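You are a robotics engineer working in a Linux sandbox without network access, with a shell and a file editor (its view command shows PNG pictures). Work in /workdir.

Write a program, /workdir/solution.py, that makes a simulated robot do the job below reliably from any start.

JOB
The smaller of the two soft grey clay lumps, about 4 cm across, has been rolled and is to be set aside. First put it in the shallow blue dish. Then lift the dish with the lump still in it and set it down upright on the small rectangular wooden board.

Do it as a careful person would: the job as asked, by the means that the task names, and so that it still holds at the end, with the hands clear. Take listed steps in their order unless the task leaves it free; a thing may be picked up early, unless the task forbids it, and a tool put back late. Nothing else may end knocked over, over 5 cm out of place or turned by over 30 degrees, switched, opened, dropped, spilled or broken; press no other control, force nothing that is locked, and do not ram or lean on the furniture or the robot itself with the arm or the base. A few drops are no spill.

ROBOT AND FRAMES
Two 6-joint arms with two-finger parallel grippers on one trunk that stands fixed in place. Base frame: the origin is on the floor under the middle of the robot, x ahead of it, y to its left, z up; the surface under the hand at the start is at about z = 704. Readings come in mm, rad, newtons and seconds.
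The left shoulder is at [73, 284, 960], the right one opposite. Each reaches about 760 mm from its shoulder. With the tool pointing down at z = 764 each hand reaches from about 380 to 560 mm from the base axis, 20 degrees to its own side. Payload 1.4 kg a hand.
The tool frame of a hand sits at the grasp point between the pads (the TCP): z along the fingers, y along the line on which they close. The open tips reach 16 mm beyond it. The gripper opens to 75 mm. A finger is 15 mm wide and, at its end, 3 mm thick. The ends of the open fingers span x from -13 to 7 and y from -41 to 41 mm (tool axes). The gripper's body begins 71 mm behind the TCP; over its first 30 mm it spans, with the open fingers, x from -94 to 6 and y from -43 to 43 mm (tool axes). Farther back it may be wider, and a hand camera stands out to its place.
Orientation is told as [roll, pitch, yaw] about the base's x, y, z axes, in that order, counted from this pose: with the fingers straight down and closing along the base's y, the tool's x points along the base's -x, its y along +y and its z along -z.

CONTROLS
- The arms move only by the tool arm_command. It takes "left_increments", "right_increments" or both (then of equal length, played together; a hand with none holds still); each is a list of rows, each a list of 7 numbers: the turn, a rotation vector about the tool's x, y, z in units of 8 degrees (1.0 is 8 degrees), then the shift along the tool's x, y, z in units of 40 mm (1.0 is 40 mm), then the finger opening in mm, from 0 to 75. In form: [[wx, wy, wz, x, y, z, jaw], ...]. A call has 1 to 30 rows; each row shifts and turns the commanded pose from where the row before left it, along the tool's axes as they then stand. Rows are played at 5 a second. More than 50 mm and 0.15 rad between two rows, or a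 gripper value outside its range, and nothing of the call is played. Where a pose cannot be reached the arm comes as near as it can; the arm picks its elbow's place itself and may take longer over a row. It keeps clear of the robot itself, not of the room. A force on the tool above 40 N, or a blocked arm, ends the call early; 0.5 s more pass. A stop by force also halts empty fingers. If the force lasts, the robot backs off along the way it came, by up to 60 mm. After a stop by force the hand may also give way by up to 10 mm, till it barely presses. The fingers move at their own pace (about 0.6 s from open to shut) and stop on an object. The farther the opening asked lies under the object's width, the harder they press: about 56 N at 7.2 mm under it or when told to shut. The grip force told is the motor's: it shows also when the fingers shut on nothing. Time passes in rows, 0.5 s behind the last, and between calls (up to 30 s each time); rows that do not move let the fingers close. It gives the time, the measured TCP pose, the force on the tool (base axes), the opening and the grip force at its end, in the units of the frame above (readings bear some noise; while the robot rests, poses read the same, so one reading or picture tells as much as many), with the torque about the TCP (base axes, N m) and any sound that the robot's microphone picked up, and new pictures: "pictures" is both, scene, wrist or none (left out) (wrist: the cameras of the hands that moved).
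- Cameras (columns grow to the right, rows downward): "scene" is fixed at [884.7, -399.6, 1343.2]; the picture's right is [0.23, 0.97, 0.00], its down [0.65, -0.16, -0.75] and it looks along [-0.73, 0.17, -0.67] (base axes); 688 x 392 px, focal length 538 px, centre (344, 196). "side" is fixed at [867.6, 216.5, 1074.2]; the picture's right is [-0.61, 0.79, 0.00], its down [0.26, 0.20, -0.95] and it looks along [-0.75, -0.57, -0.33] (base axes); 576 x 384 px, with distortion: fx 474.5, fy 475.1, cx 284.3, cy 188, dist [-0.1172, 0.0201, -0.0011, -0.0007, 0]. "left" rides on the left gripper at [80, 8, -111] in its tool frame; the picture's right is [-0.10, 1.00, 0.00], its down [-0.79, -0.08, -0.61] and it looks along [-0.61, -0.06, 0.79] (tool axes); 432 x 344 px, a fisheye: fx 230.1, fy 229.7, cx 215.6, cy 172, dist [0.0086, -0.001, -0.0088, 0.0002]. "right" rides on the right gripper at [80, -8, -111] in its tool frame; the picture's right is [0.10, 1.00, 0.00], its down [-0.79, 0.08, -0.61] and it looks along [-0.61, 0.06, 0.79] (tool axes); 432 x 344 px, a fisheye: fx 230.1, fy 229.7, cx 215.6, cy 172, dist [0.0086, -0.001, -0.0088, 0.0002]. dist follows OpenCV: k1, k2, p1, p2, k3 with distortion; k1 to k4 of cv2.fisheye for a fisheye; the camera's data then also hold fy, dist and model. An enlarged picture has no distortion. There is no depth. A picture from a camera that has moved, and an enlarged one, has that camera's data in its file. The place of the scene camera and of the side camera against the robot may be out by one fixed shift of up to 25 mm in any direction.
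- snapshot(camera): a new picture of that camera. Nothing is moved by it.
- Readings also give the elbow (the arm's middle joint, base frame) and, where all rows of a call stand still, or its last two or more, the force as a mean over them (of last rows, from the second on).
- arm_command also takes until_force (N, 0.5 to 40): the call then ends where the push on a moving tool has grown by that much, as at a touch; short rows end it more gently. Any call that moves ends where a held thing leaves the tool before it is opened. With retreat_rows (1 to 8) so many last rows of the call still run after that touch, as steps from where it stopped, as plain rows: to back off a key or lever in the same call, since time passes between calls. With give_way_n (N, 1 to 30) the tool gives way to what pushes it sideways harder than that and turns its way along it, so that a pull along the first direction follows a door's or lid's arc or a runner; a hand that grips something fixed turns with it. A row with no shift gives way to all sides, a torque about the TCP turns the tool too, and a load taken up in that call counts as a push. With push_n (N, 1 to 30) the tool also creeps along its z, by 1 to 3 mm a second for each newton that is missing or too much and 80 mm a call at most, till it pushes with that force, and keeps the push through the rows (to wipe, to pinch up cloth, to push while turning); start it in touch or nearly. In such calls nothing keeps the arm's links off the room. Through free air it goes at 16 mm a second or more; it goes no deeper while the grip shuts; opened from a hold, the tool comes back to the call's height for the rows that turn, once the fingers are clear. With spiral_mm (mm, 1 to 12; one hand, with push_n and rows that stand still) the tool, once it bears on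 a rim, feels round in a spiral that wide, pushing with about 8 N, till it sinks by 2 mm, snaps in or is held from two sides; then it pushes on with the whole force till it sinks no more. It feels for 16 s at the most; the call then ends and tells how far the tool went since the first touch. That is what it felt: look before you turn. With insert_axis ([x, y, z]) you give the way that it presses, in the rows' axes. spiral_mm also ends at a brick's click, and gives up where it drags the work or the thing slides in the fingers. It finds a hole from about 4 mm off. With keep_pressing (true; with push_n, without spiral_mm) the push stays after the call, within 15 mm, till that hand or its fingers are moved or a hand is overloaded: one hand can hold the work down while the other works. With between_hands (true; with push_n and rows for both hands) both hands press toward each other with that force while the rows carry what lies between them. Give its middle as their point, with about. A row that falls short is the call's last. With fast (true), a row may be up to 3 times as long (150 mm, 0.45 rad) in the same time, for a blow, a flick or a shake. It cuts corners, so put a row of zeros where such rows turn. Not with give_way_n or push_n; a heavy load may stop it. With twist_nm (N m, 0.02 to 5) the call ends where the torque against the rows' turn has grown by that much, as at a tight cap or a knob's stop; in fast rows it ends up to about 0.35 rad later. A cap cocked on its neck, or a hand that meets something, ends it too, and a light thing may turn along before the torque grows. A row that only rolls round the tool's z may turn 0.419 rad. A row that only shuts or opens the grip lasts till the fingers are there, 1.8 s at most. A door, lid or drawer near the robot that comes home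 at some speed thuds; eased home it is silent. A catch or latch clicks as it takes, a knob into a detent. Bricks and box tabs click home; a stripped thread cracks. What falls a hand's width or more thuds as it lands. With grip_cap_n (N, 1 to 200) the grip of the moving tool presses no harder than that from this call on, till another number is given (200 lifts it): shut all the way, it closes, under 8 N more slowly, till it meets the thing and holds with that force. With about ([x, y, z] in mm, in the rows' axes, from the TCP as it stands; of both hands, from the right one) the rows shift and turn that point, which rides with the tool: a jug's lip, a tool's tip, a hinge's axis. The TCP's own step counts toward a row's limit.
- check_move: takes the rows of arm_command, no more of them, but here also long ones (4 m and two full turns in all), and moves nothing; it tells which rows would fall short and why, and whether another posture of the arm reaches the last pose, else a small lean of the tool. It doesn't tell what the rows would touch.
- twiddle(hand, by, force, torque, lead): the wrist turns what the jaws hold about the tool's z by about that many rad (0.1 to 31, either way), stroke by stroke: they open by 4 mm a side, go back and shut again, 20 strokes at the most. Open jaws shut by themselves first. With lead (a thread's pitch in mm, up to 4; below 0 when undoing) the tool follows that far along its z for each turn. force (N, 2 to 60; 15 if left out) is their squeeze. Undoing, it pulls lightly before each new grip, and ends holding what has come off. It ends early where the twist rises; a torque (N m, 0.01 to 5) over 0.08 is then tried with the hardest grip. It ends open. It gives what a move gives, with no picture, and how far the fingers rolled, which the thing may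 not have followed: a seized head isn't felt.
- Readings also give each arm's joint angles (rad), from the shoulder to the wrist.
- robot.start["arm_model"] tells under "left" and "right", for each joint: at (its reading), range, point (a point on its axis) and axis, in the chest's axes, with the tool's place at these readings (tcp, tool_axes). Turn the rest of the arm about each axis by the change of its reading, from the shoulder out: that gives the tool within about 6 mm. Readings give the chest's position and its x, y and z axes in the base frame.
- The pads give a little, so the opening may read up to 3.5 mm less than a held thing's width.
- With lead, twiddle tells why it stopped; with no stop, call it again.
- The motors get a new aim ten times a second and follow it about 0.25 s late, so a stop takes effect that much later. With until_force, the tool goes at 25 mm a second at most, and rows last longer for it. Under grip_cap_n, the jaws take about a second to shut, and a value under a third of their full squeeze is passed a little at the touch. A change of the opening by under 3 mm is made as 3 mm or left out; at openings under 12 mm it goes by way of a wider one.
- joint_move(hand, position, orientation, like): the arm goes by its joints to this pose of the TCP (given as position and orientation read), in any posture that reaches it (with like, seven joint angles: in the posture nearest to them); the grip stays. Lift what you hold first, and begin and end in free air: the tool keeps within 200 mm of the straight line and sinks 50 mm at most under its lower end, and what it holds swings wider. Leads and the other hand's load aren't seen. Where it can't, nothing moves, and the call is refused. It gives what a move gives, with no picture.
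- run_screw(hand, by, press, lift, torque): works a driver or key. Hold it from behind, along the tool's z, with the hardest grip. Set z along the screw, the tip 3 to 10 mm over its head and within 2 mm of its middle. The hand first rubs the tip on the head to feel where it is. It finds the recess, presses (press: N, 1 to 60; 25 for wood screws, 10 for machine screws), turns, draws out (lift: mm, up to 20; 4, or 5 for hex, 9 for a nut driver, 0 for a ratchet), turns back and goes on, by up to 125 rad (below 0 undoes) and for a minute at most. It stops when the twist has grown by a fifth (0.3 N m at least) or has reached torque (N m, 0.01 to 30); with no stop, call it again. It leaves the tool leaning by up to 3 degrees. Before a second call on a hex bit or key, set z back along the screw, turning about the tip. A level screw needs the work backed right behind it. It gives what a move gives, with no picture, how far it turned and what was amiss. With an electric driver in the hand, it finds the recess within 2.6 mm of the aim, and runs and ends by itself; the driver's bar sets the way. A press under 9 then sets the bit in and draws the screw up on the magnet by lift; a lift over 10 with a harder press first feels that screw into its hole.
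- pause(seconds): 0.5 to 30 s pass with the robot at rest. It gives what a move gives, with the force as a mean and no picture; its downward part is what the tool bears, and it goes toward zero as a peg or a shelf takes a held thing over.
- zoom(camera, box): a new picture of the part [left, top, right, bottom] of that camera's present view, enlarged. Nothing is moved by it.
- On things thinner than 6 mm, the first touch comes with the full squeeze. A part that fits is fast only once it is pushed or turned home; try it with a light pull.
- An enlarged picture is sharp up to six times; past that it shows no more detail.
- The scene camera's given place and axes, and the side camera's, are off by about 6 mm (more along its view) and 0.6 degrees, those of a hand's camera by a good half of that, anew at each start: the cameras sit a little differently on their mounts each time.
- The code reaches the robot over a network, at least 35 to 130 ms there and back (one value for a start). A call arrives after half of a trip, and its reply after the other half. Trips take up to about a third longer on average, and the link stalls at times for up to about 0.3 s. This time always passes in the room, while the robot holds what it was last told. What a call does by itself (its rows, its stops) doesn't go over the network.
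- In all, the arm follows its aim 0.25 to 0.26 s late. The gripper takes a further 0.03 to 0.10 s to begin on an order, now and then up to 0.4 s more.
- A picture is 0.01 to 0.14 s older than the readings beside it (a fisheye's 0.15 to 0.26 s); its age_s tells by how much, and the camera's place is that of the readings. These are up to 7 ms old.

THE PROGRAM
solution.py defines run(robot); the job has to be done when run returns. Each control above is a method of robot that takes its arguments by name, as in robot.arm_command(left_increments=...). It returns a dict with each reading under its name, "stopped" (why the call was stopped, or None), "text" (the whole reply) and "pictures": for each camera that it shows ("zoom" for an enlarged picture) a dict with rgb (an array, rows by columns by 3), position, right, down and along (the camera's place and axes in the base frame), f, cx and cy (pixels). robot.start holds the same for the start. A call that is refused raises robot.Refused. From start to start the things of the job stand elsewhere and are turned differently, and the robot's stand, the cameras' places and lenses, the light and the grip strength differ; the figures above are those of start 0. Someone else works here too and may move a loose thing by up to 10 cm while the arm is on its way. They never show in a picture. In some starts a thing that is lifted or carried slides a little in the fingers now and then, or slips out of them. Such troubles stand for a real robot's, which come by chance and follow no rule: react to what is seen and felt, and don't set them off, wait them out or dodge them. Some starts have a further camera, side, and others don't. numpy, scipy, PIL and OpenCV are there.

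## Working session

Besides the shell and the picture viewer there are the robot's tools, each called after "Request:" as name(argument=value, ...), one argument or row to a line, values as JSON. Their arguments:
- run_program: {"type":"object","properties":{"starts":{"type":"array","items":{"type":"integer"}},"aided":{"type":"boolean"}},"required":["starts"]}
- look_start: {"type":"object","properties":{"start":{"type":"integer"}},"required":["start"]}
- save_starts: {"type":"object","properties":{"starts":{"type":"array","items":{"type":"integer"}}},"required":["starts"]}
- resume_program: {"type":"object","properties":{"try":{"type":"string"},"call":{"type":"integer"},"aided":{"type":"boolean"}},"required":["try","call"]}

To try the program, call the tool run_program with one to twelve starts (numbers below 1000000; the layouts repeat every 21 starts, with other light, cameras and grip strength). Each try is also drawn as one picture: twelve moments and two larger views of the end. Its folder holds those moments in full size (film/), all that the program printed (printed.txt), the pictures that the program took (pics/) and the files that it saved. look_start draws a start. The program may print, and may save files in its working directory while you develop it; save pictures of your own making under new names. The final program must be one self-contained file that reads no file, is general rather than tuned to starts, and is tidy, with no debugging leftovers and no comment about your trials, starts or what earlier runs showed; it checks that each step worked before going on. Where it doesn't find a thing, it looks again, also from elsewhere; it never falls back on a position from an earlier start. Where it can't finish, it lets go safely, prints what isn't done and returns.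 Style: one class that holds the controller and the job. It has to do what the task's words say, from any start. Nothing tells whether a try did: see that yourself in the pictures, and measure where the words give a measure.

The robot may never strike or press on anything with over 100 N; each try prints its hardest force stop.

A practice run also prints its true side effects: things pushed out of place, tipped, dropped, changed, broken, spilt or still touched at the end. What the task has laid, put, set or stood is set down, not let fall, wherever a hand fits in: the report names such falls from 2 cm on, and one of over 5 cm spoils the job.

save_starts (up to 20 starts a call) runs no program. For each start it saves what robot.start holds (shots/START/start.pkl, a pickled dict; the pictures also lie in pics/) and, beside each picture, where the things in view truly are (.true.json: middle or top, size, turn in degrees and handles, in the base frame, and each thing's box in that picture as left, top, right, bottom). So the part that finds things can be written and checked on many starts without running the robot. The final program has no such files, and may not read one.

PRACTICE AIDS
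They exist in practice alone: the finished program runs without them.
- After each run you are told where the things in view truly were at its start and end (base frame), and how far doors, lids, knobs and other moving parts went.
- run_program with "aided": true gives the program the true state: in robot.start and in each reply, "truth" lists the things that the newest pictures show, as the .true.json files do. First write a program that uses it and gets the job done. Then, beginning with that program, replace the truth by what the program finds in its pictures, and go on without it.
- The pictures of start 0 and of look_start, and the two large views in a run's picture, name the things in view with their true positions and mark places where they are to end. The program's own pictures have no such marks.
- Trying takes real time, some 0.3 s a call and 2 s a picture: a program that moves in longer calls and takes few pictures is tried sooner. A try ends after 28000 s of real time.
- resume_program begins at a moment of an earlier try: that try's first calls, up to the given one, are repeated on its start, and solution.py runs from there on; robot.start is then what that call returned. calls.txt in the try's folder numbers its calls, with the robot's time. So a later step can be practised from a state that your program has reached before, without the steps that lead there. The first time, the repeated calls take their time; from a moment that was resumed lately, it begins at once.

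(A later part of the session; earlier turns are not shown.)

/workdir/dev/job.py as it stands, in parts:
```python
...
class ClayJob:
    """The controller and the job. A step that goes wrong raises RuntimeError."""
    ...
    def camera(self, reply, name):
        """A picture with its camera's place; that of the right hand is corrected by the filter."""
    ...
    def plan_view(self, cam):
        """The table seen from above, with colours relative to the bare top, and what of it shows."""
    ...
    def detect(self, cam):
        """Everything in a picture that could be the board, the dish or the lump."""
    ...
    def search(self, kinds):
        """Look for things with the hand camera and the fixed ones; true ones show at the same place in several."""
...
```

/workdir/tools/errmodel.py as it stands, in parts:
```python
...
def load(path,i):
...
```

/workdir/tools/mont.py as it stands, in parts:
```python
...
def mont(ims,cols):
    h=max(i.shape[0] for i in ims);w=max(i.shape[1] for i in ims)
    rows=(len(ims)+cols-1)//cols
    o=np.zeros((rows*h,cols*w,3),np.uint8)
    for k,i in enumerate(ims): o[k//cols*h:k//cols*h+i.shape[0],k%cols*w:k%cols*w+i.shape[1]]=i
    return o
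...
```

Request:
run_program(
  starts=[0],
  aided=true,
)

```text
start 0: the program ran to its end; ended at 95 s after 590 calls; force stops 0; side effects: none; picture: runs/007_start0/film.png
truly, at the start (base frame, mm): small clay lump middle [315.0, -131.0, 714.0]; blue pinch pot middle [436.0, -92.0, 720.0], turned 146.0 degrees; small ware board middle [375.0, -435.0, 708.0], turned -90.0 degrees; crimson paint cap middle [590.0, -443.0, 894.0], turned -90.0 degrees; crimson paint bottle middle [590.0, -443.0, 821.0], turned -90.0 degrees; blue paint tube middle [590.0, -306.0, 813.0], turned -98.0 degrees; neon yellow paint cap middle [622.0, -367.0, 854.0], turned -90.0 degrees; neon yellow paint bottle middle [622.0, -367.0, 800.0], turned -90.0 degrees; blue tube's cap middle [590.0, -306.0, 752.0], turned -98.0 degrees; white tissue ball middle [595.0, -242.0, 770.0], turned -90.0 degrees; fixative spray button middle [662.0, -444.0, 902.0], slid to -0.0 (shut 0.0, open 3.0); fixative spray middle [662.0, -444.0, 814.0], turned -98.0 degrees; brown jar lid middle [534.0, -643.0, 772.0], turned -90.0 degrees; dark purple paint cap middle [685.0, -280.0, 845.0], turned -90.0 degrees; purple paint caddy middle [664.0, -311.0, 768.0], turned -90.0 degrees; cream slotted lid middle [658.0, -353.0, 732.0], turned -95.0 degrees
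truly, at the end (base frame, mm): small clay lump middle [315.0, -131.0, 714.0]; blue pinch pot middle [436.0, -92.0, 720.0], turned 146.0 degrees; small ware board middle [375.0, -435.0, 708.0], turned -90.0 degrees; blue paint tube middle [590.0, -306.0, 813.0], turned -98.0 degrees; white tissue ball middle [595.0, -242.0, 770.0], turned -90.0 degrees; blue tube's cap middle [590.0, -306.0, 752.0], turned -98.0 degrees; neon yellow paint bottle middle [622.0, -367.0, 800.0], turned -90.0 degrees; black pastel box middle [648.0, -213.0, 770.0], turned -78.0 degrees; neon yellow paint cap middle [622.0, -367.0, 854.0], turned -90.0 degrees; crimson paint bottle middle [590.0, -443.0, 821.0], turned -90.0 degrees; purple paint caddy middle [664.0, -311.0, 768.0], turned -90.0 degrees; lime pencil middle [665.0, -160.0, 803.0], turned 0.0 degrees; cream slotted lid middle [658.0, -353.0, 732.0], turned -95.0 degrees; dark purple paint bottle middle [685.0, -280.0, 794.0], turned -90.0 degrees; crimson paint cap middle [590.0, -443.0, 894.0], turned -90.0 degrees; dark purple paint cap middle [685.0, -280.0, 845.0], turned -90.0 degrees
truly, parts that move: fixative spray button slides from 0 (shut) to 3 (open) mm: -0 at the start, -0 to -0 on the way, -0 at the end
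every row is in reach
right hand would fall short: row 21, 22, 23, 24, 25 (row 21: the arm would meet the robot's body; short by 10.0 mm and 0.0 rad; no clear posture reaches the last pose from here; it does with the tool turned by [-0.07, 0.489, -0.192] rad about the base axes)
dict_keys(['stopped', 'text', 'right hand would fall short', 'truth', 'pictures'])
```

```bash
cd /workdir && python3 - <<'E'
import pickle,re,collections,numpy as np
st,out=pickle.load(open('runs/007_start0/map.pkl','rb'))
why=collections.Counter()
T={}
for x0,y,turn,pitch,roll,yaw,t in out:
    m=re.search(r'fall short: row ([\d, ]+)\(row \d+: ([^;]*);',t)
    if m:
        rows=[int(v) for v in m.group(1).replace(',',' ').split()]
        why[m.group(2)]+=1
        ok=[k for k in range(1,26) if k not in rows]
        T[y,turn,pitch,roll]=(x0-10*(max(ok)-1) if ok else 999, x0-10*(min(ok)-1) if ok else 0, m.group(2))
    else: T[y,turn,pitch,roll]=(x0-240,x0,'')
print(why)
for roll in (0,16):
  for pitch in (-15,0,15,30):
    print('roll',roll,'pitch',pitch,' min x by turn -90..90')
    for y in (-520,-410,-300,-190,-80,30,130):
        print(f'{y:5d}',' '.join(f"{T[y,t,pitch,roll][0]:3.0f}{'*' if T[y,t,pitch,roll][1]<(420 if y<0 else 380) else ' '}" for t in (-90,-60,-30,0,30,60,90)))
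print(st['arm_model']['right'])
E
```

```text
Counter({"the arm would meet the robot's body": 452, 'joint 4 at its end (1 is at the shoulder)': 42, "the arm can't take that pose from this posture": 25, 'joint 6 at its end (1 is at the shoulder)': 2, 'joint 3 at its end (1 is at the shoulder)': 1})
roll 0 pitch -15  min x by turn -90..90
 -520 180  180  180  180  180  180  180 
 -410 230  230  210  230  230  200  190 
 -300 220  210  220  230  220  200  200 
 -190 210  220  230  220  200  200  230 
  -80 220  230  220  210  190  220  250 
   30 220  230  220* 200* 200* 230  270 
  130 220* 230* 999* 999* 999* 240* 270 
roll 0 pitch 0  min x by turn -90..90
 -520 180  180  210  180  180  180  180 
 -410 240  230  240  260  270  200  210 
 -300 230  230  260  270  250  220  230 
 -190 220  260  270  260  220  220  260 
  -80 250  260  260  240  210  240  270 
   30 260  260  260  220  200  240  260 
  130 260* 270* 250* 210* 210* 240* 260 
roll 0 pitch 15  min x by turn -90..90
 -520 180  180  220  260  180  180  180 
 -410 240  230  250  290  290  200  220 
 -300 230  250  290  300  280  230  230 
 -190 240  280  290  280  240  230  250 
  -80 270  290  290  260  220  240  260 
   30 280  290  280  240  220  250  260 
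  130 280  290  270  230  230  260  260*
roll 0 pitch 30  min x by turn -90..90
 -520 180  180  220  280  180  180  190 
 -410 240  230  260  300  310  220  230 
 -300 230  250  300  310  290  240  230 
 -190 240  290  310  300  250  230  240 
  -80 270  310  310  270  230  240  250 
   30 290  310  300  250  230  240  240 
  130 300  310  290  230  230  240  240*
roll 16 pitch -15  min x by turn -90..90
 -520 180  180  180  180  180* 180* 180 
 -410 230  230  250  240  180  190  200 
 -300 230  250  250  230  200  200  210 
 -190 240  250  230  210  190  210  230 
  -80 250  240  220  190* 200* 220  250 
   30 250  230  210* 190* 210* 230* 260 
  130 250  230* 200* 999* 999* 999* 999*
roll 16 pitch 0  min x by turn -90..90
 -520 180  200  230  180  180  180  180 
 -410 250  230  270  280  180  200  210 
 -300 230  260  280  270  240  210  210 
 -190 250  280  270  240  200  210  240 
  -80 270  270  260  220  210  230  260 
   30 270  270  240  200  210* 240* 260 
  130 280  260  230* 210* 210* 999* 999*
roll 16 pitch 15  min x by turn -90..90
 -520 180  190  250  180  180  180  180 
 -410 240  230  280  300  190  210  210 
 -300 240  270  300  300  260  210  210 
 -190 260  300  300  270  220  210  230 
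  -80 280  300  290  240  210  220  240 
   30 290  300  270  220  210  230  250 
  130 300  290  260  210  210* 230* 250*
roll 16 pitch 30  min x by turn -90..90
 -520 180  180  240  180  180  180  180 
 -410 260  240  280  310  210  220  220 
 -300 250  270  300  310  280  220  210 
 -190 260  300  310  290  230  210  220 
  -80 280  310  300  260  220  210  220 
   30 300  310  290  230  210  220  230*
  130 300  310  280  220  210  220* 230*
{'at': [-0.2419, 0.16005, 0.0, 1.83993, 1.13115, 1.56818, -0.25168], 'range': [[-2.58309, 3.01942], [-1.53589, 2.05949], [0.0, 0.0], [0.03491, 3.05433], [-1.53589, 1.53589], [0.03491, 3.10669], [-2.05949, 2.05949]], 'point': [[60.0, -300.0, -40.9], [79.4, -304.8, 0.0], [79.4, -304.8, 0.0], [120.3, -314.8, 260.6], [360.8, -374.2, 213.2], [399.9, -383.9, 139.6], [361.9, -374.4, 103.9]], 'axis': [[0.0, 0.0, 1.0], [0.2396, 0.9709, 0.0], [0.0, 0.0, 0.0], [0.2396, 0.9709, 0.0], [0.2396, 0.9709, 0.0], [-0.9708, 0.2396, -0.0104], [0.0107, 0.0, -0.9999]], 'slides': [False, False, False, False, False, False, False], 'tcp': [319.3, -374.8, -27.5], 'tool_axes': [[-0.9999, -0.0098, -0.0107], [-0.0098, 1.0, -0.0001], [0.0107, 0.0, -0.9999]]}
```

```bash
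cd /workdir && cat tools/offline.py; sed -n 1,24p runs/006_start18/printed.txt | cut -c1-200; ls runs/006_start18/pics | grep png | head -20 | tr '\n' ' '; cat tools/mont.py
```

```text
import sys,time; sys.path[:0]=['tools','dev']
from geo import *
import job as J
np.set_printoptions(suppress=True,linewidth=200,precision=1)
N={'lump':'small clay lump','dish':'blue pinch pot','board':'small ware board'}
class Fake:
    Refused=ValueError
    def __init__(s,st): s.start=st
    def snapshot(s,camera): return s.start
    def arm_command(s,**k): return s.start
    def check_move(s,**k): return {'text':'ok'}
if __name__=='__main__':
  for i in range(int(sys.argv[1]),int(sys.argv[2])):
    j=J.ClayJob(Fake(start(i)));T=truth(i);t0=time.time()
    j.search(J.THINGS);e0=[round(np.linalg.norm(j.place(k)[:2]-T[N[k]]['centre'][:2])) for k in N]
    s=j.look();e1=[round(np.linalg.norm(j.place(k)[:2]-T[N[k]]['centre'][:2])) for k in N];t1=time.time()
    a=j.plan_lump_grip();b=j.plan_lump_release(a);j.state[J.THINGS['lump']]=j.place('dish')[:2];c=j.plan_wall_grip()
    E=lambda a:Rot.from_matrix(a@J.TOOL_DOWN).as_euler('ZXY',degrees=True).round()
    print(i,e0,e1,np.array([s.get(k,0)*10 for k in N]),E(a),E(b),np.degrees([c[0]-j.bearing(j.place('dish')),c[2]]),c[1],round(t1-t0,1),round(time.time()-t1,1))
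  relocate board [0. 0.] -> [ 313.4 -461.1]
  relocate dish [0. 0.] -> [ 337.8 -129.7]
  search ['board', 'dish', 'lump'] [array([ 313.4, -461.1,  704. ]), array([ 337.8, -129.7,  704. ]), array([  0.,   0., 704.])]
  5.3 move [ 295.6 -295.4  894. ] err [ 0.4 -0.3 -3.1] [0.3 0.2 0.2] n 1 F [3.2, -0.4, 1.4] w 0.0
  relocate board [ 313.4 -461.1] -> [ 311.7 -471.1]
  6.0 LOOK tcpE [-0.3  0.3  1.2] rotE [-2.  -3.6  0. ] board(0.90) [ 326.9 -483.9  704. ] e[1.9 0.1] dish(0.95) [ 338.  -133.4  704. ] e[-2.  -0.4]
  search ['lump'] [array([  0.,   0., 704.])]
  7.9 move [ 310. -270.  894.] err [ 0.1  0.1 -0. ] [-0.5  0.1 -0. ] n 1 F [-3.6, -0.9, -1.4] w 0.0
  8.7 LOOK tcpE [0.1 0.3 0. ] rotE [-1.9 -3.8 -0.5] board(0.96) [ 325.1 -484.5  704. ] e[ 0.1 -0.5] dish(0.96) [ 339.8 -134.3  704. ] e[-0.2 -1.3]
  search ['lump'] [array([  0.,   0., 704.])]
  11.4 move [ 310. -440.  894.] err [-2.8  0.5  1.5] [ 0.   0.2 -0.1] n 1 F [-3.6, 1.1, 0.1] w 0.0
  12.2 LOOK tcpE [-1.9 -5.6  2.5] rotE [-3.6 -2.3 -0. ] board(0.91) [ 326.1 -484.4  704. ] e[ 1.1 -0.4] dish(0.76) [ 339.2 -134.3  704. ] e[-0.8 -1.3]
  search ['lump'] [array([  0.,   0., 704.])]
  16.0 move [ 310. -100.  894.] err [-3.6 -0.4  2.9] [ 0.7 -0.4  0.6] n 1 F [-2.4, -1.9, -1.7] w 0.0
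  relocate dish [ 339.2 -134.3] -> [ 342.6 -145.4]
  16.8 LOOK tcpE [-1.6 -5.7 -5. ] rotE [ 0.2 -4.3 -0.1] dish(0.99) [ 339.6 -144.5  704. ] e[ -0.4 -11.5]
  search ['lump'] [array([  0.,   0., 704.])]
  19.5 move [ 310. -270.  894.] err [0.8 3.1 3.5] [-0.1 -0.1  0. ] n 1 F [5.7, 0.4, 0.2] w 0.0
  20.2 LOOK tcpE [-0.1  2.  -0.8] rotE [-1.9 -3.8 -0.3] board(0.93) [ 325.4 -484.7  704. ] e[ 0.4 -0.7] dish(0.98) [ 339.9 -134.7  704. ] e[-0.1 -1.7]
  relocate lump [0. 0.] -> [ 267.  -182.5]
  search ['lump'] [array([ 267. , -182.5,  704. ])]
  23.1 move [ 310. -440.  894.] err [ 0.8 -3.9 -3.5] [-0.2  0.5 -0.1] n 1 F [-2.6, 1.8, -1.3] w 0.0
  23.9 LOOK tcpE [-1.2 -5.5  2.8] rotE [-3.6 -2.1 -0.1] board(0.92) [ 325.7 -484.7  704. ] e[ 0.7 -0.7] dish(0.75) [ 339.7 -134.9  704. ] e[-0.3 -1.9]
  search ['lump'] [array([ 267. , -182.5,  704. ])]
000_left.png 000_right.png 000_scene.png 000_side.png 002_right.png 003_scene.png 004_side.png 006_right.png 007_right.png 008_scene.png 009_side.png 011_right.png 012_right.png 013_scene.png 014_side.png 016_right.png 017_right.png 018_scene.png 019_side.png 021_right.png import pickle,cv2,numpy as np,sys
def mont(ims,cols):
    h=max(i.shape[0] for i in ims);w=max(i.shape[1] for i in ims)
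    rows=(len(ims)+cols-1)//cols
    o=np.zeros((rows*h,cols*w,3),np.uint8)
    for k,i in enumerate(ims): o[k//cols*h:k//cols*h+i.shape[0],k%cols*w:k%cols*w+i.shape[1]]=i
    return o
if __name__=='__main__':
    cam=sys.argv[1];a,b=int(sys.argv[2]),int(sys.argv[3]);cols=int(sys.argv[4])
    ims=[]
    for i in range(a,b):
        s=pickle.load(open(f'shots/{i}/start.pkl','rb'))
        if cam not in s['pictures']: continue
        im=s['pictures'][cam]['rgb'][...,::-1].copy()
        cv2.putText(im,str(i),(5,25),0,0.8,(0,255,255),2);ims.append(im)
    cv2.imwrite(f'view/m_{cam}_{a}.png',mont(ims,cols))
```

```bash
cd /workdir && cat > tools/dbg.py <<'E'
import sys,json; sys.path[:0]=['/workdir/tools','/workdir/dev']
import numpy as np,cv2,pickle
import job as J
from mont import mont
np.set_printoptions(suppress=True,linewidth=200,precision=2)
class Fake:
    Refused=ValueError
    def __init__(s,st): s.start=st
def load(run):
    L=pickle.load(open(f'/workdir/runs/{run}/log.pkl','rb'))
    return L,[r for r in L if r.get('pictures') and 'right' in r['pictures']]
def job_at(L,r):
    j=J.ClayJob(Fake(L[0])); j.reply=r; return j
E
python3 - <<'E'
import sys; sys.path[:0]=['/workdir/tools']
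from dbg import *
L,P=load('006_start18')
r=P[2]; j=job_at(L,r); cam=j.camera(r,'right'); rgb,seen=j.plan_view(cam)
f=j.detect(cam); print([(c['shape'],round(c['score'],2)) for c in f['lump']])
red,green,blue=cv2.split(rgb); ch=(blue-red)/(blue+red)
x,y=255-120,-170+720
print(red[x-24:x+25:6,y-24:y+25:6]); print(ch[x-24:x+25:6,y-24:y+25:6])
sc=cv2.imread('/workdir/runs/006_start18/pics/003_scene.png')
pv=np.clip(rgb[:330,350:750,::-1]*50*seen[:330,350:750,None],0,255).astype(np.uint8)
cv2.imwrite('/workdir/view/a.png',np.hstack([mont([cam['rgb'][...,::-1],pv],2),sc[:344]]))
E
```

```text
[(array([ 643.12, -459.79]), np.float64(0.06)), (array([ 255.38, -173.66]), np.float64(0.34))]
[[0.55 0.44 0.34 0.36 0.35 0.37 0.53 0.54 0.65]
 [0.41 1.18 1.42 1.59 1.41 1.1  0.45 0.52 0.58]
 [1.36 1.8  1.65 1.78 1.75 1.67 1.33 0.47 0.49]
 [1.46 1.6  1.46 1.48 1.72 1.88 1.85 0.56 0.53]
 [1.59 1.81 2.07 1.7  1.82 1.78 1.93 0.51 0.48]
 [1.46 1.94 2.06 2.51 2.21 2.1  2.05 0.36 0.4 ]
 [1.1  1.9  2.11 2.15 2.03 2.04 0.35 0.33 0.41]
 [0.46 1.28 2.05 2.12 1.66 0.34 0.3  0.39 0.39]
 [0.57 0.52 0.41 0.33 0.33 0.4  0.37 0.33 0.38]]
[[-0.01 -0.02 -0.08 -0.03 -0.07 -0.05 -0.02  0.   -0.  ]
 [-0.07 -0.11 -0.12 -0.14 -0.13 -0.11 -0.04 -0.05 -0.  ]
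 [-0.08 -0.13 -0.15 -0.13 -0.14 -0.15 -0.12 -0.05 -0.03]
 [-0.13 -0.14 -0.14 -0.15 -0.16 -0.15 -0.13 -0.18 -0.  ]
 [-0.14 -0.15 -0.14 -0.15 -0.15 -0.15 -0.13 -0.14  0.  ]
 [-0.17 -0.14 -0.15 -0.13 -0.16 -0.13 -0.1  -0.09  0.  ]
 [-0.14 -0.14 -0.13 -0.14 -0.13 -0.11 -0.18 -0.04  0.  ]
 [-0.06 -0.13 -0.12 -0.11 -0.09 -0.07  0.01 -0.   -0.04]
 [-0.04 -0.04 -0.07 -0.03 -0.06 -0.02 -0.03 -0.   -0.03]]
```

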